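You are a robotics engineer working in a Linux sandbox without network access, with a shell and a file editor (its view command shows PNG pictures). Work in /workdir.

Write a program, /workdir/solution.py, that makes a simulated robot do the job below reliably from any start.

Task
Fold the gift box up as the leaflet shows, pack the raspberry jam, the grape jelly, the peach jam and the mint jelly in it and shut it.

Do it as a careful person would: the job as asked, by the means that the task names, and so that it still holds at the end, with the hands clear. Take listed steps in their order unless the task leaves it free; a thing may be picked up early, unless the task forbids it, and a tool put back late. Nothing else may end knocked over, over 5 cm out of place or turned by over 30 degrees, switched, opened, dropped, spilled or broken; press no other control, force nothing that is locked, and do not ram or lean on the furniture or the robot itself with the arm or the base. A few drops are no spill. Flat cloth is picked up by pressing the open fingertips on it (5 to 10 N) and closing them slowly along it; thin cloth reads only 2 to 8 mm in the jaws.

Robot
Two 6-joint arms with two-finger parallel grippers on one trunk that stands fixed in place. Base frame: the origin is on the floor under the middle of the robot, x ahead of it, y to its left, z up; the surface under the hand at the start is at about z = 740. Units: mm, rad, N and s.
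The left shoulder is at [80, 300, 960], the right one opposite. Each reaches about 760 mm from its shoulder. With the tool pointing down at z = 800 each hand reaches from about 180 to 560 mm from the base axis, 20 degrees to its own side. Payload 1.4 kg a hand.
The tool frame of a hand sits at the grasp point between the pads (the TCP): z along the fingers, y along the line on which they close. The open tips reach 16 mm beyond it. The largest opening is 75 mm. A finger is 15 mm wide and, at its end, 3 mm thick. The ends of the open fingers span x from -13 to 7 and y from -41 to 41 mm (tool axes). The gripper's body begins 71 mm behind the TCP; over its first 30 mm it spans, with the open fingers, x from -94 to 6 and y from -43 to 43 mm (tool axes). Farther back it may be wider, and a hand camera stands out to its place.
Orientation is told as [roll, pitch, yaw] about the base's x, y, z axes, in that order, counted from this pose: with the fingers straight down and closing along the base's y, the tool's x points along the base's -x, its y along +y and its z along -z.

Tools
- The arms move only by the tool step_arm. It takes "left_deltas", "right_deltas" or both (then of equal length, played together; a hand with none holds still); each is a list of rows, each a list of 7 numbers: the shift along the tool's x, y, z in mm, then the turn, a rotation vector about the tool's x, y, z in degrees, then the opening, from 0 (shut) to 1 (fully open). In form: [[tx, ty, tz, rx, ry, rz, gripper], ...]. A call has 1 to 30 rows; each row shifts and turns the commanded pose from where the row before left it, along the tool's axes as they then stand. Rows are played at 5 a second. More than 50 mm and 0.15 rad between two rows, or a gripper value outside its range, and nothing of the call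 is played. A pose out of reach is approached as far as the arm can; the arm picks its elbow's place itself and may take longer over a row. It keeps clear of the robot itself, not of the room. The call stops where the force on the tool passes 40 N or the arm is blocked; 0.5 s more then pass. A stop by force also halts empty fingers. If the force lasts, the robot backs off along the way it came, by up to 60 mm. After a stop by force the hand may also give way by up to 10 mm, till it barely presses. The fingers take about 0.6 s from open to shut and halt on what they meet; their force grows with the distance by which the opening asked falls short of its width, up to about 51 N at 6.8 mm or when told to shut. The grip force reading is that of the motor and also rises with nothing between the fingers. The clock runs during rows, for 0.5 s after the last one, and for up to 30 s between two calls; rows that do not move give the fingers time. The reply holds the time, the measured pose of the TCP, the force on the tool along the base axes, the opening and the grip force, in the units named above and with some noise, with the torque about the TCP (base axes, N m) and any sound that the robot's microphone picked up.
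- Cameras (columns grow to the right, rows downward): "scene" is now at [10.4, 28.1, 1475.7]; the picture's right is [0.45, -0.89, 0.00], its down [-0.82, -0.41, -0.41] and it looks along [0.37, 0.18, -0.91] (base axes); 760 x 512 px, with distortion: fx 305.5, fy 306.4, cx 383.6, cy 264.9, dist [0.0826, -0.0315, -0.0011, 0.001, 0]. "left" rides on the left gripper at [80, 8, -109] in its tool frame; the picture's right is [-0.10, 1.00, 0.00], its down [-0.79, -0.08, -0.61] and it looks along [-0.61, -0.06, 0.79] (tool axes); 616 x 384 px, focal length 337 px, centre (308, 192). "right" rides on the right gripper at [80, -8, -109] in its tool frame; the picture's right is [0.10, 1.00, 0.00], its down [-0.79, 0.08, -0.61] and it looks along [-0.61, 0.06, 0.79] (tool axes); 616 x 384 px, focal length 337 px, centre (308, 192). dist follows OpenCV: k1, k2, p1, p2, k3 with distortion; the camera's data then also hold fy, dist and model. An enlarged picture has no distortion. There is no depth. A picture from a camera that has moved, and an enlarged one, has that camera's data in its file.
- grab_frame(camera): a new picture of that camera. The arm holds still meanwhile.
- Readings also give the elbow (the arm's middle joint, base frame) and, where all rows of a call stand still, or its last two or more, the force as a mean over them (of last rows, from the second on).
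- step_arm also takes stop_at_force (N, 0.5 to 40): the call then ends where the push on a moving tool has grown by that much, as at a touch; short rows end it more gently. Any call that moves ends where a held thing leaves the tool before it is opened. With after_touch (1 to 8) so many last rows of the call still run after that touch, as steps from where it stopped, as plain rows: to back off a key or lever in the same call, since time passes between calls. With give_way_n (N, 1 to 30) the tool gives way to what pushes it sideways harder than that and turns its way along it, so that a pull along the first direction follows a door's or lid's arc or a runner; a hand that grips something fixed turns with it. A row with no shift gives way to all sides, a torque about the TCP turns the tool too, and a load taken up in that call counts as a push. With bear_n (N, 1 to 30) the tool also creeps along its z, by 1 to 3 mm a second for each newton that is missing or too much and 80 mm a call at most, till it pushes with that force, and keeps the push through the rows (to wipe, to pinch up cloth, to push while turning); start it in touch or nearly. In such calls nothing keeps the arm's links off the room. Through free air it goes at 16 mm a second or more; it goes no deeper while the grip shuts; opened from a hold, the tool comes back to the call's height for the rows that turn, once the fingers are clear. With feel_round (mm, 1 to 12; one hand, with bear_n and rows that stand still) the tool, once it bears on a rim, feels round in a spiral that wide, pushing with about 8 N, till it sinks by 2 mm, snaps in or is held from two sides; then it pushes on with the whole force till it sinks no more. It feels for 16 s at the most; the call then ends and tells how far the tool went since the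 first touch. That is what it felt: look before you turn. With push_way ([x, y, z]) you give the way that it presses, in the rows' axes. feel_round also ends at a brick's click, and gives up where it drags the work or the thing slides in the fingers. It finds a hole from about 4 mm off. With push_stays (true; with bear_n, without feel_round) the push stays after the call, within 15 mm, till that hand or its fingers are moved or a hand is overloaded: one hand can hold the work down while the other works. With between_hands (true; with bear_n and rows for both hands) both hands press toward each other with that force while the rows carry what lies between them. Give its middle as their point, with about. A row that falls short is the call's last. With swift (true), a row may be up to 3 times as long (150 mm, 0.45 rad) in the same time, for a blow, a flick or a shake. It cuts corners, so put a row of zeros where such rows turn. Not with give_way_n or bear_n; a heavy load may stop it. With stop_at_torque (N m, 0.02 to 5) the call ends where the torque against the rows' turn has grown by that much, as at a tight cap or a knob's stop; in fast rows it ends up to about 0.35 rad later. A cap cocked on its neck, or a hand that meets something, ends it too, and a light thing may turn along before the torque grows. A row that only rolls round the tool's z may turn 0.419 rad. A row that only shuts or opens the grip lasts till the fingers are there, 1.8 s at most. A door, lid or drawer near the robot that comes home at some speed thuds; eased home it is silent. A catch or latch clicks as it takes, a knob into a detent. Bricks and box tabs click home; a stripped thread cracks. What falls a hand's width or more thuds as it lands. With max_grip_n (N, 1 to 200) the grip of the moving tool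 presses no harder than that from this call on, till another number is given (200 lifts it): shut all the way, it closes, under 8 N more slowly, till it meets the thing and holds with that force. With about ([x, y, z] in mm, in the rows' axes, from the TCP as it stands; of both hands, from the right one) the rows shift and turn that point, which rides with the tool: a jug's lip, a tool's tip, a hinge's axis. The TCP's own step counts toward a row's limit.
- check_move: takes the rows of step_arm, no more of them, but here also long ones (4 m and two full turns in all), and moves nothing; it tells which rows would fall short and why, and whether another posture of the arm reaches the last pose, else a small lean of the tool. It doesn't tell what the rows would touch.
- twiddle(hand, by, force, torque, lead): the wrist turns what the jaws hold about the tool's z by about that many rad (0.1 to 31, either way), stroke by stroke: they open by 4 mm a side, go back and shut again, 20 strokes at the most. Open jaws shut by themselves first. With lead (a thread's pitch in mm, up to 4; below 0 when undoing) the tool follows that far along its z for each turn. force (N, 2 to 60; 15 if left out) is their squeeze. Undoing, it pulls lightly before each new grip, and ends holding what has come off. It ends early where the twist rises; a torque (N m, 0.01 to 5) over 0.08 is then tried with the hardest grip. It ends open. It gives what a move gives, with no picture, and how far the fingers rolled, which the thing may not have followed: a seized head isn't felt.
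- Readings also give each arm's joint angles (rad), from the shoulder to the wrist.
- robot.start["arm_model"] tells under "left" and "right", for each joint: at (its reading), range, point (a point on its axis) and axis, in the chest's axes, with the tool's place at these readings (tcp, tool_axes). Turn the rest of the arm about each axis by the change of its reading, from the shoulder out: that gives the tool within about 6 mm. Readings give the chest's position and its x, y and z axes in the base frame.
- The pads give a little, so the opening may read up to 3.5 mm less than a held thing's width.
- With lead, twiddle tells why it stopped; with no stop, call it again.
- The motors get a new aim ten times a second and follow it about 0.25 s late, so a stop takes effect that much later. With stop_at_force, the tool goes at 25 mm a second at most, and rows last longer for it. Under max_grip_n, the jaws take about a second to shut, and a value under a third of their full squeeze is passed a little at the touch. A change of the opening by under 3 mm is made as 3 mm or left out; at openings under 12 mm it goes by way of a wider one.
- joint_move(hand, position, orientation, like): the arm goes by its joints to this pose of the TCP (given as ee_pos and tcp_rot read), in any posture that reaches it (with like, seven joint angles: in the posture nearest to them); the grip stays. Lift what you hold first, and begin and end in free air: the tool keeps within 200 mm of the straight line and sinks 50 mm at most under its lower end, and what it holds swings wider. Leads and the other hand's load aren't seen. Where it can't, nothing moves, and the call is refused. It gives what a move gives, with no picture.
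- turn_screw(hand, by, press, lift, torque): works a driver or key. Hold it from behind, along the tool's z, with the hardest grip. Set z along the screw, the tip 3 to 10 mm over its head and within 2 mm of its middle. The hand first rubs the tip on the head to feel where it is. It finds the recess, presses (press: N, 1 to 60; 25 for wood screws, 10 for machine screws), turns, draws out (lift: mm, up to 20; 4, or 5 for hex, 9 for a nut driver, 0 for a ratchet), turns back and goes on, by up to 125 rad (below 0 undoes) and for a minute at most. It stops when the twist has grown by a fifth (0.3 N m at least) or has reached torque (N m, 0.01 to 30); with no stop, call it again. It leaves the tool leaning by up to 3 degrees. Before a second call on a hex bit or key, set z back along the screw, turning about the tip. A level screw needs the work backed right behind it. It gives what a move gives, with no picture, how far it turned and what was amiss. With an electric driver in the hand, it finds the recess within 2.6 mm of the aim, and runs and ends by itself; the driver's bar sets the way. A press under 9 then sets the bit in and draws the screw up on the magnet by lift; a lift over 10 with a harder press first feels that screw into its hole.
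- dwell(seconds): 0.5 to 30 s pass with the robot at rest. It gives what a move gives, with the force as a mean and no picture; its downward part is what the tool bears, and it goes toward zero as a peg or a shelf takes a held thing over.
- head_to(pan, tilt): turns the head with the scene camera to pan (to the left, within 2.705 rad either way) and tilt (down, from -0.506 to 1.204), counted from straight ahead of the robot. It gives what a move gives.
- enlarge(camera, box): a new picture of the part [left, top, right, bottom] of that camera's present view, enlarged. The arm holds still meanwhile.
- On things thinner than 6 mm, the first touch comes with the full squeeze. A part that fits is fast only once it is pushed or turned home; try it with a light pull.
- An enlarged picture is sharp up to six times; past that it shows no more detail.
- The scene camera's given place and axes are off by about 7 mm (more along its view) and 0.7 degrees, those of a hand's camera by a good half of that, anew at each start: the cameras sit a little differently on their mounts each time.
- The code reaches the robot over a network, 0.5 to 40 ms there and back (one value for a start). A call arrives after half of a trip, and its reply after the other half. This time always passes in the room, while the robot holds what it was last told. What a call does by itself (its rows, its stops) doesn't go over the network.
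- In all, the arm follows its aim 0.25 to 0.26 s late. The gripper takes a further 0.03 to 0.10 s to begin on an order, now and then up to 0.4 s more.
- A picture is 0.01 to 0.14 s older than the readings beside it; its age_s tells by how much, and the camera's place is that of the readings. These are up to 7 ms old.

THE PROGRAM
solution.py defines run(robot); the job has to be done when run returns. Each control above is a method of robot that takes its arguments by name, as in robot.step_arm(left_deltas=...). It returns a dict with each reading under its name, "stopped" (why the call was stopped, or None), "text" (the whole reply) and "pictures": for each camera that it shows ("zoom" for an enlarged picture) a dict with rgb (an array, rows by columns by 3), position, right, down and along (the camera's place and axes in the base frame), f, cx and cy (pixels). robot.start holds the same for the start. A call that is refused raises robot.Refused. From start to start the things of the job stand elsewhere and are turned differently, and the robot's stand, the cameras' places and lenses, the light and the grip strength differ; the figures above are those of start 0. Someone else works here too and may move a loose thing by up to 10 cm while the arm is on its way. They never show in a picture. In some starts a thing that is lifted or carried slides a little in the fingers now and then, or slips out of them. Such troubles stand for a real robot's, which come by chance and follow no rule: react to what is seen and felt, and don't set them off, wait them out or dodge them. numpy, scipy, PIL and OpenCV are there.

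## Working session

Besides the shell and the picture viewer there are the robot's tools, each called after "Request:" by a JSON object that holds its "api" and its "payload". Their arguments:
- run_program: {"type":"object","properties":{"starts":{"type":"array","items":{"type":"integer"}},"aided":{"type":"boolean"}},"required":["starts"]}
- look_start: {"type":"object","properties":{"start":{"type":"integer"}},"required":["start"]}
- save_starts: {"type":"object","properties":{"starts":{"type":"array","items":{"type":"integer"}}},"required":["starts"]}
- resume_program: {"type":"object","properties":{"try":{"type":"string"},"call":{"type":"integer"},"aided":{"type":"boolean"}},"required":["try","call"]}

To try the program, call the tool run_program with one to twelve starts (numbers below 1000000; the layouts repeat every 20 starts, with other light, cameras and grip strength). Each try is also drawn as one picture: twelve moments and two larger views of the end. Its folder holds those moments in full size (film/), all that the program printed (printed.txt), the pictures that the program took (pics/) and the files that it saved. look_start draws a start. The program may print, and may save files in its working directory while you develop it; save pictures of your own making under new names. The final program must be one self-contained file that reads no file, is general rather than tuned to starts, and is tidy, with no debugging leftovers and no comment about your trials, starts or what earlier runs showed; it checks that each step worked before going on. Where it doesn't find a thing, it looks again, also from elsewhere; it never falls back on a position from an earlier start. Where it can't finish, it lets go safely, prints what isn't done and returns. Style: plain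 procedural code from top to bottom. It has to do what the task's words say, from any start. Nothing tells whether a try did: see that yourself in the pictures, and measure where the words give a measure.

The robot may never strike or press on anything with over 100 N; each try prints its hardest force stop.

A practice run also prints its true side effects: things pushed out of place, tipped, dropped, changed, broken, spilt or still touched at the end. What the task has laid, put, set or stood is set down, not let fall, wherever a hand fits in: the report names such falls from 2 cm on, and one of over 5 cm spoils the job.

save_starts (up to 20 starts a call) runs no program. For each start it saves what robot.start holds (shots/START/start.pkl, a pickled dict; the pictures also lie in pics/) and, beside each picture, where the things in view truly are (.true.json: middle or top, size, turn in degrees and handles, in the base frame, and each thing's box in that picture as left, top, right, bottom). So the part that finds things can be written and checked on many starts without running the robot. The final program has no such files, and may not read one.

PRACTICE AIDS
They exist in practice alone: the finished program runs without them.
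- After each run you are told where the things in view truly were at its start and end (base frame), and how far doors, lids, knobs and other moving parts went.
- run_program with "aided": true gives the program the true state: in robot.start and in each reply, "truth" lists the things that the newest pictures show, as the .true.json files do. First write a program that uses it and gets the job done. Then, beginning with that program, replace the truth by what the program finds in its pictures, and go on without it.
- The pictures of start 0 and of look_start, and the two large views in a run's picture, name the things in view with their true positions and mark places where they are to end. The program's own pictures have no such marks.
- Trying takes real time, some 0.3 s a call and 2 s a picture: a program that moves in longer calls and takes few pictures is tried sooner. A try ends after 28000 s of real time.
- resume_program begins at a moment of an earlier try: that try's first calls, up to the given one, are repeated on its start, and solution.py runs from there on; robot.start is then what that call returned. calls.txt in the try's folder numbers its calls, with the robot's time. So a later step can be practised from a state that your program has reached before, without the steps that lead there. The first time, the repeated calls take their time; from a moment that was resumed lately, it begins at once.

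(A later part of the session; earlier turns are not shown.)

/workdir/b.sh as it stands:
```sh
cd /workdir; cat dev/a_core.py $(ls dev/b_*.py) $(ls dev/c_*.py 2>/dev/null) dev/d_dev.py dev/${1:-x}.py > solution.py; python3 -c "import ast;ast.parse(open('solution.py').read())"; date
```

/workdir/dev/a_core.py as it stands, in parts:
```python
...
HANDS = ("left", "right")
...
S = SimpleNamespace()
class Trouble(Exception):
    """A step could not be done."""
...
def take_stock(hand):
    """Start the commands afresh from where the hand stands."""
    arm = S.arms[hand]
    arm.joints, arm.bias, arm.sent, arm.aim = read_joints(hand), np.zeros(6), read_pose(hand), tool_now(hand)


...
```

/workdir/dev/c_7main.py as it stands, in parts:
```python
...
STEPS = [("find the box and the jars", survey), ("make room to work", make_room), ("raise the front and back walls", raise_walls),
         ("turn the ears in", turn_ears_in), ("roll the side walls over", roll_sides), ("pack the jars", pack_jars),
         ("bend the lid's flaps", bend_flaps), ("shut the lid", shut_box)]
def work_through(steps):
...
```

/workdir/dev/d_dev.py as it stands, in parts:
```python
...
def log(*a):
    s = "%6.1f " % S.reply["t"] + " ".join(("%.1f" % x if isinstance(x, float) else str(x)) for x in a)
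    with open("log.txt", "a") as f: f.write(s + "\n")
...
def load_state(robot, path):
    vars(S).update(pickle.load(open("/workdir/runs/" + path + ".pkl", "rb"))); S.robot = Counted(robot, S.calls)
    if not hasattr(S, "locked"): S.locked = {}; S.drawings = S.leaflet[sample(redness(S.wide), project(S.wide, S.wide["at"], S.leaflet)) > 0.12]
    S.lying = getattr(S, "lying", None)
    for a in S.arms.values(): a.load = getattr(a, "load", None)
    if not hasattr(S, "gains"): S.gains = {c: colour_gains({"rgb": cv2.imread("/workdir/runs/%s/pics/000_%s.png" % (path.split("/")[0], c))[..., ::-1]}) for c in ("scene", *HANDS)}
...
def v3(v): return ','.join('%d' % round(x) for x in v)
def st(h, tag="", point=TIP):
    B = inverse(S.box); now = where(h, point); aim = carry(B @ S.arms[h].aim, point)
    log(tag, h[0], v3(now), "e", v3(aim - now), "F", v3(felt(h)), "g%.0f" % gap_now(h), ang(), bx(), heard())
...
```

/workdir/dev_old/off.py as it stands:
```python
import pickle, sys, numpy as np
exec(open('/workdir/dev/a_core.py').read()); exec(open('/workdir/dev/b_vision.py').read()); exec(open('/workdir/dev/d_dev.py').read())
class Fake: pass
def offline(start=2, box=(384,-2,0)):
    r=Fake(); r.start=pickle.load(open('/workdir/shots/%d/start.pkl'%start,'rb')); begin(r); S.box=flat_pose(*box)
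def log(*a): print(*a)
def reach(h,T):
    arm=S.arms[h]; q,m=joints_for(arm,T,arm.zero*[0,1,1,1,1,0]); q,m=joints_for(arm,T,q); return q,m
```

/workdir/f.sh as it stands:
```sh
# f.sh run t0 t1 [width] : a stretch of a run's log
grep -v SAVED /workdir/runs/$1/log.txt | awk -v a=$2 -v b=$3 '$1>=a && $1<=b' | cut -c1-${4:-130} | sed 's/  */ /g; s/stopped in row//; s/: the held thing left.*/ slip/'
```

```bash
cd /workdir && cat dev/c_3fold.py
```

```text
# ---------------------------------------------------------------- folding the walls

def standing_goal():
    """Where the box is to stand once it has walls: between the arms, by their own reckoning."""
    spot = pose(DOWN, [400, 0, TABLE + 50])
    x, y, _ = 2 * spot[:3, 3] - np.mean([chain(S.arms[hand], reach(hand, spot)[0])[0][:3, 3] for hand in HANDS], axis=0)
    return flat_pose(x, y, 0)


def pad_end(finger, gap, x=0.0):
    """The end of the pad of the finger on the tool's +y (1) or -y (-1) side."""
    return np.array([x, finger * gap / 2, TIP_Z])


def round_crease(name, angle, reach, off, y):
    """A point so far from the front or back wall's crease and so far off its outer face, with the wall at that angle."""
    way = np.sign(PANELS[name].point[0])
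    return carry(panel_frames({name: angle})[name], [way * (41.5 + reach), y, -off])


def follow(hand, stations, most=20.0, pace=12.0):
    """Push through stations, asking at each for as much more as the hand trails, till the force has grown by the most."""
    before = felt(hand)
    for station in stations:
        station.bias = trail(hand)
        go(hand, station, pace=pace)
        st(hand, " f", station.point)
        if np.linalg.norm(felt(other(hand))) > 30: st(other(hand), " holder")  # dev
        if np.linalg.norm(felt(hand) - before) > most:
            log("FOLLOW ENDED")
            return


def press_down(hand, frame, force, gap=FULL_GAP):
    """From above, set the fingertips on the card and press it to the table, making up for what the force falls short."""
    go(hand, to(raised(frame, 7), gap), to(raised(frame, -2), pace=4), to(frame, push=[0, 0, -0.7 * force]))
    st(hand, "touch")
    go(hand, to(frame, push=[0, 0, np.clip(felt(hand)[2], 0.3 * force, force) - 1.7 * force]))
    st(hand, "press")


def lift_off(hand, height=90):
    here = tool_now(hand, True)
    go(hand, here, to(raised(here, 15), pace=10), raised(here, height))


def room_astride(box):
    """How far from the trunk the hands are when they stand astride the flat front wall of a blank that lies there."""
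    move = box @ inverse(S.box)
    return min(trunk_room(hand, reach(hand, move @ astride(hand, -2, FULL_GAP).frame)[0]) for hand in HANDS)


def flat_goal():
    """Where the blank is to be folded: straight ahead, clear of the trunk and, if there is room, of the leaflet."""
    nearest = 320 - room_astride(flat_pose(320, 0, 0))
    foot = S.leaflet[np.abs(S.leaflet[:, 1]) < 100, 0].min(initial=1000)
    return flat_pose(np.clip(foot - 253, nearest + 14, nearest + 30), standing_goal()[1, 3], 0)


def drag_blank(goal):
    """Press the blank with the fingertips of both hands and slide it. They go a fifth farther, since they slip on it."""
    move = between(S.box, goal, 1.2) @ inverse(S.box)

    def drag_grip(hand):
        side = SIDE[hand]
        grips = [at(tool_axes(-25 * side), (x, y * side, CARD)) for x, y in ((20, 140), (75, 125), (-5, 175), (-5, 232))]
        return max(grips, key=lambda grip: min(0.25, *(reach(hand, raised(frame, height))[1]
                                                       for height in (0, 55) for frame in (grip, move @ grip))))

    grips = {hand: drag_grip(hand) for hand in HANDS}
    fly({hand: raised(grips[hand], 50) for hand in HANDS}, 30)
    both(lambda hand: [raised(grips[hand], 7), to(raised(grips[hand], -2), pace=4), to(grips[hand], push=[0, 0, -7])])
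    for hand in HANDS: st(hand, "drag")  # dev
    ends = {hand: move @ grips[hand] for hand in HANDS}
    both(lambda hand: [to(ends[hand], push=[0, 0, -7])], pace=12)
    for _ in range(3):
        both(lambda hand: [to(raised(ends[hand], tool_now(hand)[2, 3] - ends[hand][2, 3]), bias=trail(hand))])
    S.box = goal
    for hand in HANDS: st(hand, "dragged")  # dev
    here = {hand: tool_now(hand, True) for hand in HANDS}
    both(lambda hand: [here[hand], to(raised(here[hand], 15), pace=8), raised(here[hand], 60)])


PRISE_TILT = 38


def astride(hand, tilt, gap, x=-36.0, z=CARD, force=0, share=1.0, asked=None, lean=14):
    """A station with one fingertip on the floor just behind the front crease and the other toward the wall's edge."""
    side = SIDE[hand]
    frame = at(rot_y(tilt) @ tool_axes(-90 * side, -lean * side), (x, 110 * side, z), pad_end(side, gap, 6))
    return to(frame, gap if asked is None else asked, [0, 0, -force], pad_end(side * share, gap, 6))


def gap_over_wall(angle, tilt, x):
    """The gap at which the outer finger of a hand astride the front wall holds it at that angle."""
    point = round_crease("front", angle, 64.7, 0, 0) - [x, 0, CARD]
    return -point @ rot_y(tilt)[:, 0]


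def prise_front_wall():
    """Both hands pinch the front wall from its edge to the floor and tilt, which lifts the edge."""
    both(lambda hand: [astride(hand, -2, FULL_GAP, z=12), astride(hand, -2, FULL_GAP, z=8)], max_grip_n=200)
    both(lambda hand: [astride(hand, -2, FULL_GAP, z=0)], pace=4)
    both(lambda hand: [astride(hand, -2, FULL_GAP, force=18, share=0.4)])
    width = gap_over_wall(S.angles.get("front", 0), -2, -36)
    both(lambda hand: [astride(hand, -2, width, force=18, share=0.4, asked=0)], max_grip_n=12)
    held = {hand: gap_now(hand) for hand in HANDS}
    for hand in HANDS: st(hand, "grip", pad_end(SIDE[hand], held[hand], 6))  # dev
    if min(held.values()) < 30:
        raise Trouble("a finger missed the front wall's edge")
    for tilt, squeeze in ((8, 3.2), (16, 3.2), (28, 6.3), (PRISE_TILT, 6.3)):
        for hand in HANDS:
            S.arms[hand].gap = held[hand] - squeeze
        both(lambda hand: [astride(hand, tilt, held[hand] - squeeze + 3, -36 - 0.3 * (squeeze - 3), force=18,
                                   asked=held[hand] - squeeze)], 12, 4, max_grip_n=200)
        st("left", "tilt %d" % tilt, pad_end(1, gap_now("left"), 6))


def leave_edge(hand):
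    """Stations that ease the push before the fingers open, since that drives the lower one into the floor."""
    arm = S.arms[hand]
    return [to(bias=0.3 * arm.bias), to(bias=0.3 * arm.bias), astride(hand, PRISE_TILT, 65, -38, force=6, asked=FULL_GAP),
            astride(hand, PRISE_TILT, FULL_GAP, z=8)]


def wall_station(hand, angle, tilt, force=14):
    """A hand astride the front wall holds it at that angle."""
    return astride(hand, tilt, gap_over_wall(angle, tilt, -31), -31, force=force, lean=14 + 0.36 * tilt)


def overbend_front_wall():
    """Turn the wall well past upright, since it springs back; as far as the arms go and the hands don't jam."""
    steps = []
    for step in ((85, 8), (100, 16), (115, 28), (128, 38), (138, 46)):
        if steps and min(reach(hand, wall_station(hand, *step).frame)[1] for hand in HANDS) < 0.03:
            break
        steps.append(step)
        both(lambda hand: [wall_station(hand, *step)], 12, 4)
        for hand in HANDS: st(hand, "over", pad_end(SIDE[hand], gap_now(hand), 6))  # dev
        if len(steps) > 3 and max(np.linalg.norm(felt(hand)[:2]) for hand in HANDS) > 12:
            break
    both(lambda hand: [wall_station(hand, *steps[-1], 4)])
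    wait(3.5)
    both(lambda hand: [wall_station(hand, *step, 4) for step in steps[-2:0:-1] + [(70, 0)]]
         + [astride(hand, 0, 45, -28, 10), astride(hand, 0, 45, -28, 90)], 20, 5)


def fold_front_wall():
    """Prise the front wall up. Once it starts from high enough, take it astride hand over hand and fold it."""
    angle = S.angles.get("front", 0)
    fly({hand: astride(hand, -2, FULL_GAP, z=60).frame for hand in HANDS}, FULL_GAP)
    snap("astride", (60, 60), (-60, 0))
    if angle < 52:
        prise_front_wall()
    if angle < 17:
        wait(2)
        both(lambda hand: leave_edge(hand) + [astride(hand, 15, FULL_GAP, z=70)])
        S.angles["front"] = angle + 18
        return
    for hand, end, tilt in (("right", 68, 15), ("left", 75, 0)):
        if angle < 52:
            go(hand, *leave_edge(hand))
        go(hand, astride(hand, 0, FULL_GAP, z=8), astride(hand, 0, FULL_GAP, -31, force=14))
        go(hand, *[wall_station(hand, end * share, tilt * (2 * share - 1)) for share in (0.5, 0.75, 1)], max_grip_n=200)
        st(hand, "deep", pad_end(SIDE[hand], gap_now(hand), 6))
    overbend_front_wall()
    S.angles["front"] = 77


def front_grip(hand, y, lean=0, tilt=0):
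    """The pose that holds the standing front wall by its faces, the fingers along it but for the tilt."""
    angle = S.angles["front"]
    axes = rot_y(angle - 90 + tilt) @ tool_axes(-90 * SIDE[hand], -lean * SIDE[hand])
    return at(axes, round_crease("front", angle, 30, -CARD / 2, y), (0, 0, 0))


def take_hold(hand, grip):
    fly({hand: backed(grip, 75)}, 30)
    go(hand, to(grip, pace=15), to(gap=0), max_grip_n=200)
    st(hand, "grip")
    return grip


def tipped(grip, hand, tilt):
    """The grip with the box tipped about that hand's end, which lifts the other end."""
    edge = np.array([0, 150 * SIDE[hand], 0])
    return S.box @ pose(place=edge) @ pose(rot_x(-tilt * SIDE[hand])) @ pose(place=-edge) @ inverse(S.box) @ grip


def leave_front_wall(hand, grip):
    go(hand, to(grip, pace=8), to(gap=30), backed(grip, 70), max_grip_n=200)


def hold_floor(hand, y):
    axes = tool_axes(0, 0, 28)
    fly({hand: at(axes, (-5, y, 90))}, FULL_GAP)
    press_down(hand, at(axes, (10, y, CARD)), 14)


def back_station(angle, lean, y):
    """The shut fingertips behind the tuck flap, with back wall, lid and flap raised as one."""
    lean_x, length = np.interp(angle, [75, 130], [15, -15]), np.interp(angle, [100, 135], [165, 135])
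    return to(at(tool_axes(0, lean, lean_x), round_crease("back", angle, length, 2, y)))


# The fingertips' way round the back wall's crease: the wall's angle, their lean toward the middle, and their y.
BACK_PATH = [(12, 68, -82), (22, 80, -80), (35, 82, -74), (45, 82, -72), (60, 80, -70), (74, 75, -68), (90, 62, -56),
             (105, 52, -42), (120, 50, -28), (132, 50, -20), (142, 50, -20), (142, 50, -20)]


def start_back_wall(hand, holder):
    """The holder tips the blank so that the other hand gets under it. That one raises it a first time and stays behind it.

    The slanting fingers wedge the blank aside, so its place is moved along.
    """
    axes = tool_axes(0, 52, 26)
    fly({hand: at(axes, (205, -135, 60))}, 0)
    grip = take_hold(holder, front_grip(holder, 50))
    go(holder, to(tipped(grip, holder, 8), pace=6))
    go(hand, at(axes, (207, -130, 5)), to(at(axes, (207, -82, 4)), pace=10))
    st(hand, "under")
    leave_front_wall(holder, grip)
    S.box = S.box @ pose(rot_z(1), (0, 4, 0))
    hold_floor(holder, -10)
    follow(hand, [back_station(*step) for step in BACK_PATH[:5] + [(70, 77, -72)]], pace=15)
    snap("up")
    S.box = S.box @ pose(rot_z(3), (0, 8, 0))
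    go(hand, back_station(50, 82, -72), back_station(30, 82, -72))
    lift_off(holder)
    S.angles["back"] = 35


def fold_back_wall():
    """Turn the back wall well past upright, with the blank held down by its side flap, out of the lid's way."""
    hand, holder = "right", "left"
    flat = S.angles.get("back", 0) < 10
    if flat:
        start_back_wall(hand, holder)
    hold = at(tool_axes(0, -15), (10, 238, CARD))
    fly({holder: raised(hold, 90)}, 0)
    go(holder, to(raised(hold, 7), pace=25 if flat else 8))
    press_down(holder, hold, 26, 0)
    behind = 35 if flat else np.clip(S.angles["back"] - 10, 8, 40)
    if not flat:
        lean = np.interp(behind, [12, 22], [68, 80])
        fly({hand: back_station(behind, lean, -170).frame}, 0)
        go(hand, back_station(behind, lean, -80))
    follow(hand, [back_station(*step) for step in BACK_PATH if step[0] > behind], pace=15)
    snap("over")
    wait(4)
    go(hand, *[back_station(*step) for step in ((125, 50, -28), (105, 52, -45), (85, 60, -60), (64, 60, -80), (64, 60, -200))],
       pace=18)
    lift_off(holder)
    S.angles["back"] = 78


def slide_box(goal):
    """Slide the box by its front wall: near the middle and with straight fingers, if a hand can get there."""
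    move = goal @ inverse(S.box)
    grips = [(hand, front_grip(hand, y * SIDE[hand], 0, tilt))
             for tilt in (0, 15, 30) for y in (30, 85) for hand in (HANDS if S.box[1, 3] > 0 else HANDS[::-1])]
    hand, grip = max(grips, key=lambda pair: min(0.06, *(reach(pair[0], frame)[1]
                                                         for frame in (backed(pair[1], 75), pair[1], move @ pair[1]))))
    take_hold(hand, grip)
    go(hand, to(move @ grip, pace=15))
    S.box = goal
    leave_front_wall(hand, move @ grip)


# The fingertips' way round an ear's crease: the ear's angle, lean toward the middle, lean toward the lid, distance off the card.
EAR_PATHS = {
    "front": [(-25, 40, 10, 6), (0, 40, 10, 6), (30, 40, 10, 6), (60, 40, 10, 5), (90, 42, 10, 2), (115, 45, 10, 3),
              (135, 45, 10, 5), (150, 45, 10, 5), (150, 45, 10, 5)],
    "back": [(-25, 52, 5, 6), (0, 52, 5, 6), (30, 50, 10, 6), (60, 48, 25, 4), (90, 45, 35, 2), (115, 42, 35, 2),
             (135, 40, 35, 2), (150, 40, 35, 2), (150, 40, 35, 2)]}


def ear_station(hand, wall, angle, lean_y, lean_x, off):
    side, name = SIDE[hand], hand + " " + wall + " ear"
    frame = panel_frames({**S.angles, name: angle})[name]
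    spot = carry(frame, [np.sign(PANELS[wall].point[0]) * 63.5, side * 148, -off])
    return to(at(tool_axes(0, -side * lean_y, lean_x), spot), 0)


def open_ears(hand):
    return [wall for wall in ("front", "back") if S.angles.get(hand + " " + wall + " ear", 0) < 60]


def fold_ears(hand):
    hold_floor(other(hand), 0)
    for wall in open_ears(hand):
        stations = [ear_station(hand, wall, *step) for step in EAR_PATHS[wall]]
        fly({hand: backed(stations[0].frame, 100)}, 0)
        go(hand, stations[0])
        snap("ear", (70, 70), (0, 120 * SIDE[hand]))
        follow(hand, stations[1:])
        wait(3)
        go(hand, *[station.frame for station in stations[-3:2:-1]], pace=15)
        go(hand, backed(stations[3].frame, 130))
        S.angles[hand + " " + wall + " ear"] = 85
    lift_off(other(hand))


# The inner fingertip's way over a side wall: x, y, z, lean toward the middle, lean toward the lid, gap. It begins
# either under the flat flap or round one that was rolled before.
ROLL_FLAT = [(0, 236, 30, 52, 10, 0), (0, 220, 67, 60, 10, 0), (0, 192, 96, 62, 15, 0), (0, 155, 115, 58, 20, 0),
             (0, 122, 119, 50, 30, 66), (10, 92, 111, 38, 35, 68)]
ROLL_AGAIN = [(0, 160, 84, 50, 25, 72), (0, 138, 90, 50, 25, 72), (5, 114, 97, 48, 30, 72), (10, 86, 97, 38, 35, 70)]
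ROLL_DOWN = [(12, 74, 92, 28, 35, 68), (12, 68, 70, 18, 35, 64), (12, 70, 55, 15, 35, 59), (12, 75, 41, 12, 35, 53),
             (12, 84, 27, 8, 35, 43), (12, 93, 18, 3, 35, 33)]


def roll_station(hand, x, y, z, lean_y, lean_x, gap):
    side = SIDE[hand]
    point = pad_end(-side, gap)
    return to(at(tool_axes(0, -side * lean_y, lean_x), (x, side * y, z), point), gap, point=point)


def pinch_side_wall(hand):
    """Pinch the rolled wall and draw its inner half down till the tab clicks into the slot in the floor."""
    def pinch(z, force):
        return to(roll_station(hand, 8, 114, z, 0, 35, 10).frame, 0, [0, 0, -force])

    go(hand, roll_station(hand, 10, 98, 32, 0, 35, 26), roll_station(hand, 8, 106, 36, 0, 35, 18))
    go(hand, pinch(38, 0), to(), to(), max_grip_n=12)
    for step in ((34, 8), (32, 15), (29, 20), (25, 22), (21, 24), (17, 25)):
        go(hand, pinch(*step))
        tab(hand, "drag")  # dev
        if "click" in S.heard or felt(hand)[2] > 32:
            break
    go(hand, tool_now(hand, True), to(gap=30), max_grip_n=200)
    go(hand, backed(S.arms[hand].aim, 90))


def press_rim(hand):
    """Press on top of a rolled wall, which sends its tab all the way home."""
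    spot = at(tool_axes(-90 * SIDE[hand]), (0, 117 * SIDE[hand], 68))
    fly({hand: raised(spot, 45)}, 24)
    go(hand, raised(spot, 9), to(spot, pace=4))
    for force in (14, 21):
        go(hand, to(spot, push=[0, 0, -force]))
        tab(hand, "rim")  # dev
        if "click" in S.heard:
            break
    lift_off(hand, 50)


def roll_side(hand):
    """The other hand holds the box by its front wall; this one raises the side flap and rolls it over the ears.

    To let this hand under a flap that lies flat, the other one tips the box.
    """
    side, holder = SIDE[hand], other(hand)
    flat = S.angles.get(hand + " outer", 0) < 30
    axes = tool_axes(0, -side * 52, 10)
    if flat:
        fly({hand: at(axes, (0, side * 285, 60))}, 0)
    else:
        fly({hand: roll_station(hand, 0, 200, 130, 50, 25, 72).frame}, 72)
    grip = take_hold(holder, front_grip(holder, -side * 54, 20))
    if flat:
        go(holder, to(tipped(grip, holder, 6), pace=6))
        go(hand, at(axes, (0, side * 280, 5)), to(at(axes, (0, side * 240, 4)), pace=10))
        snap("under", (60, 90), (0, side * 160))
        go(holder, to(grip, pace=6))
    grip = S.box @ panel_frames({"front": 90 - S.angles["front"]})["front"] @ inverse(S.box) @ grip
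    go(holder, to(grip, pace=6), to(grip, push=[0, 0, -6], point=(0, 0, 0)))
    st(holder, "hold")
    S.heard = ""
    follow(hand, [roll_station(hand, *step) for step in (ROLL_FLAT if flat else ROLL_AGAIN) + ROLL_DOWN], most=30)
    pinch_side_wall(hand)
    leave_front_wall(holder, grip)
    S.angles.update({"front": 90, hand + " outer": 90, hand + " top": 83, hand + " inner": 97})


def lock_back_wall():
    """Push the back wall upright, which takes its ears all the way into the side walls."""
    hand, holder = "right", "left"
    grip = take_hold(holder, front_grip(holder, 30, 20))
    go(holder, to(grip, push=[0, 0, -6], point=(0, 0, 0)))
    behind = S.angles["back"] - 14
    fly({hand: back_station(behind, 60, -200).frame}, 0)
    go(hand, back_station(behind, 60, -80))
    snap("behind", (50, 50), (40, 0))
    follow(hand, [back_station(angle, 60, -60) for angle in (70, 78, 84, 88) if angle > behind])
    go(hand, back_station(78, 60, -60), back_station(70, 60, -80), back_station(70, 60, -200))
    leave_front_wall(holder, grip)
    S.angles["back"] = 90
```

```bash
cd /workdir && grep -n "" runs/065_start94/calls.txt | awk -F'[: ]+' '$0 ~ / (25[3-9]|26[0-9])\./' | cut -c1-260 | head -20; ls runs/065_start94 | head -60; head -3 runs/065_start94/calls.txt | cut -c1-300
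```

```text
187:187 253.7 s step_arm
188:188 255.4 s step_arm
189:189 259.4 s dwell
190:190 262.5 s step_arm
191:191 263.4 s step_arm
192:192 264.5 s step_arm
193:193 266.5 s step_arm
194:194 269.1 s step_arm
195:195 269.8 s step_arm
bend_the_left_wing0.pkl
bend_the_right_wing0.pkl
bend_the_tuck_flap0.pkl
cal.pkl
calls.txt
film
film.png
lock_the_left_side_wall0.pkl
lock_the_right_side_wall0.pkl
log.txt
look_0150.pkl
look_0164.pkl
look_0198.pkl
look_0235.pkl
look_0241.pkl
look_0275.pkl
look_0310.pkl
look_0341.pkl
look_0347.pkl
look_0379.pkl
look_0385.pkl
look_0399.pkl
look_0415.pkl
look_0432.pkl
look_0449.pkl
look_0468.pkl
look_0493.pkl
look_0515.pkl
look_0533.pkl
look_0559.pkl
look_0562.pkl
pack_all_the_jars0.pkl
pack_all_the_jars1.pkl
pack_all_the_jars2.pkl
pack_all_the_jars3.pkl
pics
printed.txt
raise_the_back_wall0.pkl
raise_the_front_wall0.pkl
raise_the_front_wall1.pkl
raise_the_front_wall2.pkl
set_the_back_wall_upright0.pkl
shut_the_lid0.pkl
slide_the_blank_into_reach0.pkl
slide_the_box_into_reach0.pkl
solution.py
stand_the_jars_aside0.pkl
turn_the_left_ears_in0.pkl
turn_the_right_ears_in0.pkl
1 2.5 s step_arm
2 3.5 s head_to
3 3.5 s grab_frame
```

```bash
cd /workdir && sh f.sh 065_start99 180 262 170;  grep -n "" runs/065_start99/calls.txt | awk '$0 ~ / (22[2-9]|23[0-9]|24[0-9])\.[0-9]/' | cut -c1-220 | head -30
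```

```text
 185.0 grip l -34,108,2 e -1,2,1 F -5,0,20 g73 
 185.0 grip r -39,-108,2 e 1,-2,0 F -2,1,19 g68 
 186.7 tilt 8 l -35,108,2 e -2,2,1 F -1,0,21 g71 front=11 
 187.6 tilt 16 l -35,108,3 e -2,2,0 F -1,0,19 g71 front=20 
 188.9 tilt 28 l -38,108,3 e -1,2,0 F 0,0,21 g66 front=7 
 190.1 tilt 38 l -39,109,5 e 0,1,-1 F -1,1,20 g66 
 198.7 LOOK 336,-4,1 true 339,-11,0 front=7
 198.7 ===== raise the front wall 1
 204.1 astride TRUTH ([339.0, -11.0, 742.0], -90.0, 0) 
 208.1 grip l -34,108,1 e -1,2,2 F -9,0,25 g73 
 208.1 grip r -37,-110,2 e 2,0,1 F -5,1,14 g72 
 209.2 tilt 8 l -33,106,2 e -4,4,1 F 0,0,23 g70 front=17 
 210.1 tilt 16 l -33,107,3 e -4,3,1 F 0,1,23 g70 front=21 
 211.6 tilt 28 l -38,108,4 e 0,2,0 F 0,1,24 g67 front=33 
 212.7 tilt 38 l -39,108,5 e 1,2,-1 F -2,1,22 g66 front=43 
 221.4 LOOK 336,-4,0 true 338,-11,0 front=19
 221.4 ===== raise the front wall 2
 226.1 astride TRUTH ([338.0, -11.0, 742.0], -90.0, 0) front=20
 230.3 STOP  3 (left hand): the force on the tool passed its limit at 40 N (the readings are from after the 
 230.3 TROUBLE  3 (left hand): the force on the tool passed its limit at 40 N (the readings are from after the stop); the
 251.4 LOOK 337,-4,0 true 339,-11,0 front=20
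 251.4 ===== raise the front wall 3
 255.9 astride TRUTH ([339.0, -11.0, 742.0], -90.0, 0) 
 260.5 grip l -38,111,3 e 0,-1,0 F -1,-1,23 g62 BOX 339,-11,0 
 260.5 grip r -40,-113,2 e 2,3,1 F -1,0,26 g62 
165:165 226.1 s step_arm
166:166 226.1 s enlarge
167:167 227.3 s step_arm
168:168 228.2 s step_arm
169:169 228.9 s step_arm
170:170 230.3 s step_arm
171:171 231.3 s step_arm
172:172 243.7 s step_arm
173:173 245.6 s step_arm
174:174 248.2 s step_arm
```

```bash
cd /workdir && grep -E "SAVED|jars |packed" runs/065_start82/log.txt | cut -c1-150 | tail -22; cat dev/ed.py; cat f.sh l.sh; python3 -c "import pyflakes; print('pyflakes')"; python3 --version
```

```text
 539.5 SAVED set_the_back_wall_upright0 call 367
 539.5 jars {'r': '537,349', 'g': '604,285', 'p': '497,-457', 'm': '597,-356'} None
 539.5 ===== pack all the jars 0
 564.0 packed ['r'] ['12,73']
 564.0 jars {'g': '604,285', 'p': '497,-457', 'm': '597,-356'} None
 564.0 SAVED pack_all_the_jars0 call 387
 564.0 ===== pack all the jars 1
 588.9 packed ['r', 'g'] ['13,28']
 588.9 jars {'p': '497,-457', 'm': '597,-356'} None
 588.9 SAVED pack_all_the_jars1 call 406
 588.9 ===== pack all the jars 2
 615.2 packed ['r', 'g', 'p'] ['6,-19']
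 615.2 jars {'m': '597,-356'} None
 615.2 SAVED pack_all_the_jars2 call 428
 615.2 ===== pack all the jars 3
 638.7 packed ['r', 'g', 'p', 'm'] ['12,-67']
 638.7 jars {} None
 638.7 SAVED pack_all_the_jars3 call 447
 672.8 SAVED bend_the_left_wing0 call 471
 706.0 SAVED bend_the_right_wing0 call 494
 734.8 SAVED bend_the_tuck_flap0 call 512
 776.8 SAVED shut_the_lid0 call 542
def sub(f,old,new):
    f='/workdir/dev/'+f; s=open(f).read(); assert old in s,(f,old[:60]); open(f,'w').write(s.replace(old,new))
def block(f,a,b,new):
    f='/workdir/dev/'+f; s=open(f).read(); i=s.index(a); j=s.index(b,i) if b else len(s); open(f,'w').write(s[:i]+new+s[j:])
# f.sh run t0 t1 [width] : a stretch of a run's log
grep -v SAVED /workdir/runs/$1/log.txt | awk -v a=$2 -v b=$3 '$1>=a && $1<=b' | cut -c1-${4:-130} | sed 's/  */ /g; s/stopped in row//; s/: the held thing left.*/ slip/'
cd /workdir; d=$(ls -d runs/* | tail -1); date +%T; echo $d; cut -c1-${1:-230} $d/log.txt; tail -n 5 $d/printed.txt; tail -1 $d/calls.txt
Python 3.13.15Traceback (most recent call last):
  File "<string>", line 1, in <module>
    import pyflakes; print('pyflakes')
    ^^^^^^^^^^^^^^^
ModuleNotFoundError: No module named 'pyflakes'
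```

```bash
cd /workdir && cat > dev/x_drop.py <<'EOF'
real_play = play
COUNT = [0]
def play(paths, **options):
    hand = next(iter(paths))
    if not S.arms[hand].load or len(paths) > 1 or not DROPS or DROPS[0][0] != S.arms[hand].load[0] or not PACKING[0]:
        COUNT[0] = 0
        return real_play(paths, **options)
    _, k, share = DROPS[0]
    if COUNT[0] < k:
        COUNT[0] += 1
        return real_play(paths, **options)
    DROPS.pop(0); COUNT[0] = 0
    path = paths[hand]; cut = max(1, int(len(path) * share))
    rows = path[:cut] + [(f, 52, b) for f, g, b in path[cut:cut + 2]]
    rows += [(rows[-1][0], 52, rows[-1][2])] * 2
    real_play({hand: rows}, max_grip_n=200)
    st(hand, "STAGED DROP")
    S.arms[hand].load = None
    raise Trouble("staged drop")
PACKING = [False]
real_pack = pack_jar
def pack_jar(name):
    PACKING[0] = True
    try: real_pack(name)
    finally: PACKING[0] = False
real_find = find_jars
def find_jars():
    real_find()
    log([(x["name"][:5], v3(x["centre"]), x.get("tilt")) for x in S.reply.get("truth", []) if x["name"][-3:] in ("jam", "lly")])
def run(robot):
    load_state(robot, STATE)
    S.reply = {**S.reply, **robot.start}
    for h in HANDS: take_stock(h)
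    work_through(STEPS[5:LAST])
EOF
cat > drop.sh <<'EOF'
cd /workdir; { echo "STATE='$1'; DROPS=$2; LAST=${3:-6}"; cat dev/x_drop.py; } > dev/x_now.py; sh b.sh x_now
EOF
sh drop.sh 065_start82/pack_all_the_jars1 "[('p',1,0.4),('m',2,0.5)]"
```

```text
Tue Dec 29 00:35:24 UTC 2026
```

Request:
{"api": "resume_program", "payload": {"try": "065_start82", "call": 406, "aided": true}}

```text
start 82: the program ran to its end; ended at 883 s after 233 calls; force stops 0; side effects: none; picture: runs/066_start82/film.png
truly, at the start (base frame, mm): gift box middle [384.0, -2.0, 741.0], turned -88.0 degrees; raspberry jam middle [479.0, 220.0, 761.0], turned -178.0 degrees; gift box inside top [388.0, -2.0, 743.0], turned -88.0 degrees; grape jelly middle [597.0, 288.0, 761.0], turned 22.0 degrees; peach jam middle [460.0, -335.0, 761.0], turned -1.0 degrees; mint jelly middle [593.0, -352.0, 761.0], turned -43.0 degrees; gift box right front ear middle [316.0, -142.0, 741.0], turned to -0.0 degrees (shut 90.0, open 0.0); gift box right outer wall middle [388.0, -158.0, 741.0], turned to -0.0 degrees (shut 90.0, open 0.0); gift box right wall top middle [389.0, -194.0, 741.0], turned to -0.0 degrees (shut 90.0, open 0.0); gift box right inner wall middle [390.0, -229.0, 741.0], turned to -0.0 degrees (shut 90.0, open 0.0); gift box front wall middle [310.0, -4.0, 741.0], turned to -0.0 degrees (shut 90.0, open 0.0); gift box right back ear middle [460.0, -138.0, 741.0], turned to 0.0 degrees (shut 90.0, open 0.0); gift box back wall middle [458.0, 0.0, 741.0], turned to -0.0 degrees (shut 90.0, open 0.0); gift box left inner wall middle [377.0, 224.0, 741.0], turned to -0.0 degrees (shut 90.0, open 0.0); gift box right lid wing middle [532.0, -133.0, 741.0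], turned to 0.0 degrees (shut 90.0, open 0.0); gift box left wall top middle [378.0, 190.0, 741.0], turned to -0.0 degrees (shut 90.0, open 0.0)
truly, at the end (base frame, mm): gift box middle [409.0, -2.0, 741.0], turned -89.0 degrees; raspberry jam middle [420.0, 76.0, 764.0], turned -174.0 degrees; gift box inside top [413.0, -2.0, 743.0], turned -89.0 degrees; grape jelly middle [421.0, 32.0, 764.0], turned 24.0 degrees; peach jam middle [427.0, -11.0, 764.0], turned 14.0 degrees; mint jelly middle [422.0, -69.0, 764.0], turned -78.0 degrees; gift box right lid wing middle [456.0, -136.0, 845.0], turned to -0.0 degrees (shut 90.0, open 0.0); gift box right wall top middle [412.0, -123.0, 806.0], turned to 92.0 degrees (shut 90.0, open 0.0); gift box left lid wing middle [449.0, 134.0, 845.0], turned to 1.1 degrees (shut 90.0, open 0.0); gift box left wall top middle [406.0, 118.0, 806.0], turned to 93.4 degrees (shut 90.0, open 0.0); gift box right outer wall middle [412.0, -126.0, 774.0], turned to 89.6 degrees (shut 90.0, open 0.0); gift box left front ear middle [383.0, 117.0, 772.0], turned to 89.3 degrees (shut 90.0, open 0.0); gift box right inner wall middle [412.0, -119.0, 775.0], turned to 87.4 degrees (shut 90.0, open 0.0); gift box left outer wall middle [406.0, 121.0, 774.0], turned to 89.6 degrees (shut 90.0, open 0.0); gift box left inner wall middle [406.0, 114.0, 774.0], turned to 85.9 degrees (shut 90.0, open 0.0); gift box left back ear middle [430.0, 118.0, 772.0], turned to 89.3 degrees (shut 90.0, open 0.0)
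truly, parts that move: gift box right front ear turns from 90 (shut) to 0 (open) degrees: -0 at the start, -0 to 143.7 on the way, 89.3 at the end; gift box right outer wall turns from 90 (shut) to 0 (open) degrees: -0 at the start, -0.3 to 90.4 on the way, 89.6 at the end; gift box right wall top turns from 90 (shut) to 0 (open) degrees: -0 at the start, -0 to 100 on the way, 92 at the end; gift box right inner wall turns from 90 (shut) to 0 (open) degrees: -0 at the start, -0 to 108.3 on the way, 87.4 at the end; gift box front wall turns from 90 (shut) to 0 (open) degrees: -0 at the start, -0 to 132 on the way, 89.7 at the end; gift box right back ear turns from 90 (shut) to 0 (open) degrees: 0 at the start, -1.1 to 140.3 on the way, 89.3 at the end; gift box back wall turns from 90 (shut) to 0 (open) degrees: -0 at the start, -0 to 137.6 on the way, 89.3 at the end; gift box left inner wall turns from 90 (shut) to 0 (open) degrees: -0 at the start, -0 to 110 on the way, 85.9 at the end
The box is folded, packed and shut.
```

```bash
cd /workdir && sh l.sh 170 | grep -v SAVED
```

```text
00:55:36
runs/066_start82
 589.5 jars {'p': '497,-457', 'm': '597,-356'} None
 589.5 [('raspb', '413,75,764', 0), ('grape', '413,24,764', 0), ('peach', '493,-454,761', 0), ('mint ', '593,-352,761', 0)]
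 589.5 ===== pack all the jars 0
 592.7 sight p 497,-457 495,-460
 593.9 sight p 495,-460 445,-395
 596.9 sight p 445,-395 444,-391
 598.1 sight p 444,-391 444,-389
 601.8 jar r 40,-381,29 e -2,1,-2 F 0,-1,-1 g42 back=89 front=90 RBE=89 RFE=89 RI=87 RO=90 RT=92 BOX 400,-4,1 
 605.4 STAGED DROP r 5,-219,161 e -2,-1,-1 F 2,0,-1 g52   heard: thud
 605.4 TROUBLE staged drop
 611.4 LOOK 406,-6,0 true 400,-4,1 lid=-1 LT=83(94) RT=83(92) RI=97(87) front=90 back=90
 611.4 packed ['r', 'g'] ['13,27']
 611.4 jars {'m': '597,-356'} 351,-307,201
 611.4 [('raspb', '413,75,764', 0), ('grape', '413,24,764', 0), ('peach', '348,-305,762', 90), ('mint ', '593,-352,761', 0)]
 611.4 ===== pack all the jars 1
 611.4 stand up 351,-307,201 430,-460 0
 615.4 seen 349,-308,201
 620.7 jar r -56,-303,16 e -3,2,-2 F 0,0,0 g42   
 632.0 LOOK 406,-7,0 true 400,-4,1 lid=-1 LT=83(94) RT=83(92) RI=97(87) front=90 back=90
 632.0 packed ['r', 'g'] ['13,28']
 632.0 jars {'m': '597,-356'} 430,-456,246
 632.0 [('raspb', '413,75,764', 0), ('grape', '413,24,764', 0), ('peach', '427,-454,761', 90), ('mint ', '593,-352,761', 0)]
 632.0 ===== pack all the jars 2
 632.0 stand up 430,-456,246 430,-460 15
 638.4 seen 430,-463,249
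 643.1 jar r 22,-453,15 e 0,0,0 F 0,0,0 g42 LFE=89 LO=90 LT=94  
 657.5 LOOK 406,-7,0 true 400,-4,1 lid=-1 LT=83(94) RT=83(92) RI=97(87) front=90 back=90
 657.5 packed ['r', 'g'] ['13,28']
 657.5 jars {'p': '430,-455', 'm': '597,-356'} None
 657.5 [('raspb', '413,75,764', 0), ('grape', '413,24,764', 0), ('peach', '427,-452,761', 0), ('mint ', '593,-352,761', 0)]
 657.5 ===== pack all the jars 3
 660.0 sight p 430,-455 430,-457
 661.2 sight p 430,-457 431,-455
 665.0 jar r 24,-447,27 e 1,1,0 F 0,-1,2 g42   
 673.7 set r 14,-18,30 e -2,0,0 F 1,0,1 g42 LI=86  
 680.2 LOOK 407,-7,0 true 400,-4,1 lid=-1 LT=83(93) RT=83(92) RI=97(87) front=90 back=90
 680.2 packed ['r', 'g', 'p'] ['9,-18']
 680.2 jars {'m': '597,-356'} None
 680.2 [('raspb', '413,75,764', 0), ('grape', '413,31,764', 0), ('peach', '411,-23,764', 0), ('mint ', '593,-352,761', 0)]
 680.2 ===== pack all the jars 4
 683.5 sight m 597,-356 594,-356
 684.7 sight m 594,-356 594,-358
 688.3 jar r 191,-352,28 e -2,-1,-1 F -1,0,1 g42   
 695.0 STAGED DROP r 12,-70,57 e -3,-1,-1 F 1,-1,1 g52   
 695.0 TROUBLE staged drop
 702.0 LOOK 407,-7,0 true 400,-4,1 lid=-1 LT=83(93) RT=83(92) RI=97(87) front=90 back=90
 702.0 packed ['r', 'g', 'p'] ['9,-18']
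 712.5 jars {} None
 712.5 [('raspb', '413,75,764', 0), ('grape', '413,31,764', 0), ('peach', '411,-23,764', 0), ('mint ', '405,-73,764', 0)]
 712.5 ===== pack all the jars 5
 712.5 astray 305
 712.5 take out 2,-70
 720.9 jar r 33,-48,39 e -27,-22,-18 F 0,0,10 g0 lid=-3 BOX 418,7,1 
 720.9 TROUBLE the mint jelly isn't in the hand
 728.5 LOOK 425,4,1 true 419,7,1 lid=-3 LT=83(93) LI=97(86) RT=83(92) RI=97(87) front=90 back=90
 728.5 packed ['r', 'g', 'p'] ['-19,-54', '17,-9']
 739.1 jars {} None
 739.1 [('raspb', '430,86,764', 0), ('grape', '431,41,764', 0), ('peach', '436,-2,764', 0), ('mint ', '401,-47,764', 0)]
 739.1 ===== pack all the jars 6
 739.1 astray 164
 739.1 take out -9,-59
 747.5 jar r -2,-45,35 e -5,-15,-14 F -8,-2,29 g40 back=87 lid=-6 BOX 420,7,2 
 756.4 STOP stopped in row 5 (right hand): the held thing left the tool; the commanded pose is now the measured one
 756.4 TROUBLE stopped in row 5 (right hand): the held thing left the tool; the commanded pose is now the measured one
 762.6 LOOK 425,3,1 true 419,6,1 lid=-3 LT=83(93) LI=97(86) RT=83(92) RI=97(87) front=90 back=90
 762.6 packed ['r', 'g', 'p'] ['19,-9']
 762.6 jars {} 500,-312,36
 762.6 [('raspb', '430,85,764', 0), ('grape', '431,41,764', 0), ('peach', '438,-2,764', 0), ('mint ', '500,-310,761', 90)]
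 762.6 ===== pack all the jars 7
 762.6 stand up 500,-312,36 540,-320 0
 767.2 seen 500,-317,36
 772.3 jar r 70,-322,15 e 0,0,-1 F -1,0,1 g43 back=89 lid=-1  
 782.8 LOOK 425,4,1 true 419,6,1 lid=-3 LT=83(93) LI=97(86) RT=83(92) RI=97(87) front=90 back=90
 782.8 packed ['r', 'g', 'p'] ['19,-9']
 782.8 jars {} 537,-314,81
 782.8 [('raspb', '430,85,764', 0), ('grape', '431,41,764', 0), ('peach', '438,-2,764', 0), ('mint ', '536,-312,761', 90)]
 782.8 ===== pack all the jars 8
 782.8 stand up 537,-314,81 540,-320 0
 787.2 seen 540,-320,90
 792.1 jar r 110,-325,14 e 0,-1,0 F 0,0,1 g43   
 801.8 LOOK 425,4,1 true 419,6,1 lid=-3 LT=83(93) LI=97(86) RT=83(92) RI=97(87) front=90 back=90
 801.8 packed ['r', 'g', 'p'] ['19,-9']
 801.8 jars {} 536,-316,78
 801.8 [('raspb', '430,85,764', 0), ('grape', '431,41,764', 0), ('peach', '438,-2,764', 0), ('mint ', '536,-312,761', 90)]
 801.8 ===== pack all the jars 9
 801.8 stand up 536,-316,78 540,-320 0
 807.0 seen 540,-319,90
 812.0 jar r 109,-325,11 e 2,0,3 F 1,-1,0 g42   
 822.2 LOOK 425,3,1 true 419,6,1 lid=-3 LT=83(93) LI=97(86) RT=83(92) RI=97(87) front=90 back=90
 822.2 packed ['r', 'g', 'p'] ['19,-9']
 822.2 jars {} 544,-316,90
 822.2 [('raspb', '430,85,764', 0), ('grape', '431,41,764', 0), ('peach', '438,-2,764', 0), ('mint ', '538,-314,762', 90)]
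 822.2 ===== pack all the jars 10
 822.2 stand up 544,-316,90 540,-320 19
 826.6 seen 541,-320,90
 831.4 jar r 111,-330,17 e 0,1,-2 F 0,1,2 g43   
 848.4 LOOK 425,4,1 true 419,6,1 lid=-3 LT=83(93) LI=97(86) RT=83(92) RI=97(87) front=90 back=90
 848.4 packed ['r', 'g', 'p'] ['19,-9']
 848.4 jars {'m': '540,-317'} None
 848.4 [('raspb', '430,85,764', 0), ('grape', '431,41,764', 0), ('peach', '438,-2,764', 0), ('mint ', '536,-314,761', 0)]
 848.4 ===== pack all the jars 11
 848.4 ===== slide the box into reach 0
 854.7 grip l -39,33,14 e -3,-3,1 F 1,-2,3 g2 LBE=89  
 860.8 LOOK 414,-5,1 true 409,-2,1 lid=-3 LT=83(93) LI=97(86) RT=83(92) RI=97(87) front=90 back=90
 863.3 sight m 540,-317 537,-317
 864.5 sight m 537,-317 537,-318
 868.2 jar r 123,-316,27 e -1,0,0 F 1,0,0 g42  BOX 409,-2,1 
 875.9 set r 14,-68,33 e -2,0,-3 F -2,-1,5 g42   
 882.1 LOOK 414,-5,1 true 409,-2,1 lid=-3 LT=83(93) LI=97(86) RT=83(92) RI=97(87) front=90 back=90
 882.1 packed ['r', 'g', 'p', 'm'] ['12,-67']
 882.1 jars {} None
 882.1 [('raspb', '420,76,764', 0), ('grape', '421,32,764', 0), ('peach', '427,-11,764', 0), ('mint ', '422,-69,764', 0)]
The box is folded, packed and shut.
639 882.5 s enlarge
```

```bash
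cd /workdir && for d in runs/05[89]_* runs/06[25]_*; do awk -v d=$d '/ jar [lr] /{t=$1; l=$0} /TROUBLE.*(left the tool|slipped)/{print d, "grip at", t, "lost at", $1, $3,$4,$5,$6}' $d/log.txt; done; sh f.sh 062_start76 590 640 150 | head -20; cat dev/off.py | head -40
```

```text
runs/062_start57 grip at 563.0 lost at 566.4 stopped in row 7
runs/062_start76 grip at 651.2 lost at 652.7 stopped in row 4
runs/065_start73 grip at 77.2 lost at 262.4 stopped in row 1
runs/065_start88 grip at 640.0 lost at 641.3 stopped in row 4
 593.8 LOOK 410,-3,0 true 406,-4,1 back=90 LI=97(88) RT=83(91) RI=97(88) front=90
 593.8 jars {'m': '499,-445', 'p': '537,-318', 'g': '538,529', 'r': '604,468'}
 593.8 ===== pack the raspberry jam 0
 598.9 sight r 604,468 602,467
 600.1 sight r 602,467 602,467
 604.3 jar l 200,468,28 e -1,1,-1 F -1,0,1 g42 
 613.3 set l 11,75,33 e 1,0,-3 F -1,-1,4 g42 
 619.1 LOOK 410,-2,0 true 406,-4,1 LI=97(88) RT=83(91) RI=97(88) front=90 back=90
 619.1 packed {'r': '7,73'}
 619.1 jars {'m': '499,-445', 'p': '537,-318', 'g': '538,529'}
 619.1 ===== pack the grape jelly 0
 622.1 sight g 538,529 537,527
 623.3 sight g 537,527 537,527
 627.5 jar l 136,528,30 e -3,1,-3 F 0,0,2 g42 
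 636.9 set l 10,28,32 e 2,-1,-2 F 0,1,0 g42 
import pickle, sys, glob, numpy as np
for f in ['/workdir/dev/a_core.py']+sorted(glob.glob('/workdir/dev/b_*.py'))+sorted(glob.glob('/workdir/dev/c_*.py'))+['/workdir/dev/d_dev.py']: exec(open(f).read())
from PIL import Image, ImageDraw
class Fake: Refused=Exception
def offline(start=2, box=(350,0,0)):
    r=Fake(); r.start=pickle.load(open('/workdir/shots/%d/start.pkl'%start,'rb')); begin(r); S.box=flat_pose(*box); S.angles={}
def log(*a): print(*a)
def reach2(h,T):
    arm=S.arms[h]; q,m=joints_for(arm,T,arm.zero*[0,1,1,1,1,0]); q,m=joints_for(arm,T,q); return q,m
def _box(x0,x1,y0,y1,z0,z1,d=5):
    g=np.stack(np.meshgrid(*[np.linspace(a,b,max(2,int(abs(b-a)/d)+1)) for a,b in((x0,x1),(y0,y1),(z0,z1))],indexing='ij'),-1)
    m=np.zeros(g.shape[:3],bool); m[[0,-1]]=m[:,[0,-1]]=m[:,:,[0,-1]]=True; return g[m]
def _finger():
    P=[]
    for z in np.arange(16,-63,-2.0):
        x0=np.interp(-z,[-16,5,32,52,62],[-6,-21,-47,-90,-90]); t=np.interp(-z,[-16,10,52,62],[2.8,6,21,21])
        for x in np.linspace(x0,6,max(3,int((6-x0)/3))): P+= [(x,0,z),(x,t,z)]
    return np.array(P)
FING=_finger()
def hand_parts(h,gap):
    cyl=np.array([(-44+29*np.cos(a),29*np.sin(a),z) for a in np.arange(0,6.28,.2) for z in np.arange(-83,-141,-6)])
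    return {'f+':FING+[0,gap/2,0],'f-':FING*[1,-1,1]-[0,gap/2,0],'body':np.vstack([_box(-94,6,-43,43,-83,-62),cyl,_box(-80,-8,-36,36,-205,-140,8)]),
            'cam':np.vstack([_box(66,94,8*SIDE[h]-14,8*SIDE[h]+14,-134,-106),_box(-15,70,-5+4*SIDE[h],5+4*SIDE[h],-132,-120)])}
def panel_dist(name,frame,pts):
    p=carry(inverse(frame),pts); o=PANELS[name].outline; a=o; b=np.roll(o,-1,0); d=b-a
    w=p[:,None,:2]-a; t=np.clip((w*d).sum(2)/(d*d).sum(1),0,1); e=np.linalg.norm(w-t[...,None]*d,axis=2).min(1)
    cross=((a[:,1]>p[:,1:2])!=(b[:,1]>p[:,1:2]))&(p[:,:1]<a[:,0]+(p[:,1:2]-a[:,1])*d[:,0]/np.where(d[:,1]==0,1e-9,d[:,1]))
    e=np.where(cross.sum(1)%2==1,-e,e); z=np.abs(p[:,2]-1.5)-1.5
    return np.where((e<0)&(z<0),np.maximum(e,z),np.hypot(np.maximum(e,0),np.maximum(z,0)))
def _cyl(p,a,t0,t1,r):
    u=unit(np.cross(a,[.3,.5,.8])); v=np.cross(a,u)
    return np.array([p+a*t+rr*(u*np.cos(f)+v*np.sin(f)) for t in np.linspace(t0,t1,max(3,int((t1-t0)/10))) for f in np.arange(0,6.28,.3) for rr in ((r,r/2,0) if t in (t0,t1) else (r,))])
def arm_parts(h,T):
    q,m=reach2(h,T); tool,p,a=chain(S.arms[h],q); I=inverse(tool)
    d=np.linalg.norm(p[2]-p[3])
    return {'wrist':carry(I,np.vstack([_cyl(p[4],a[4],-68,34,32),_cyl(p[3],a[3],-35,35,36)])),'fore':carry(I,_cyl(p[3],(p[2]-p[3])/d,0,d,35))}
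def all_parts(h,T,gap):
    P=hand_parts(h,gap); P['body']=P['body'][P['body'][:,2]>-141]; return {**P,**arm_parts(h,T)}
def clear(h,T,gap,angles,lim=8,tag='',base=np.eye(4),other=None):
    F=panel_frames(angles); B=inverse(S.box)@T; out=[]
```

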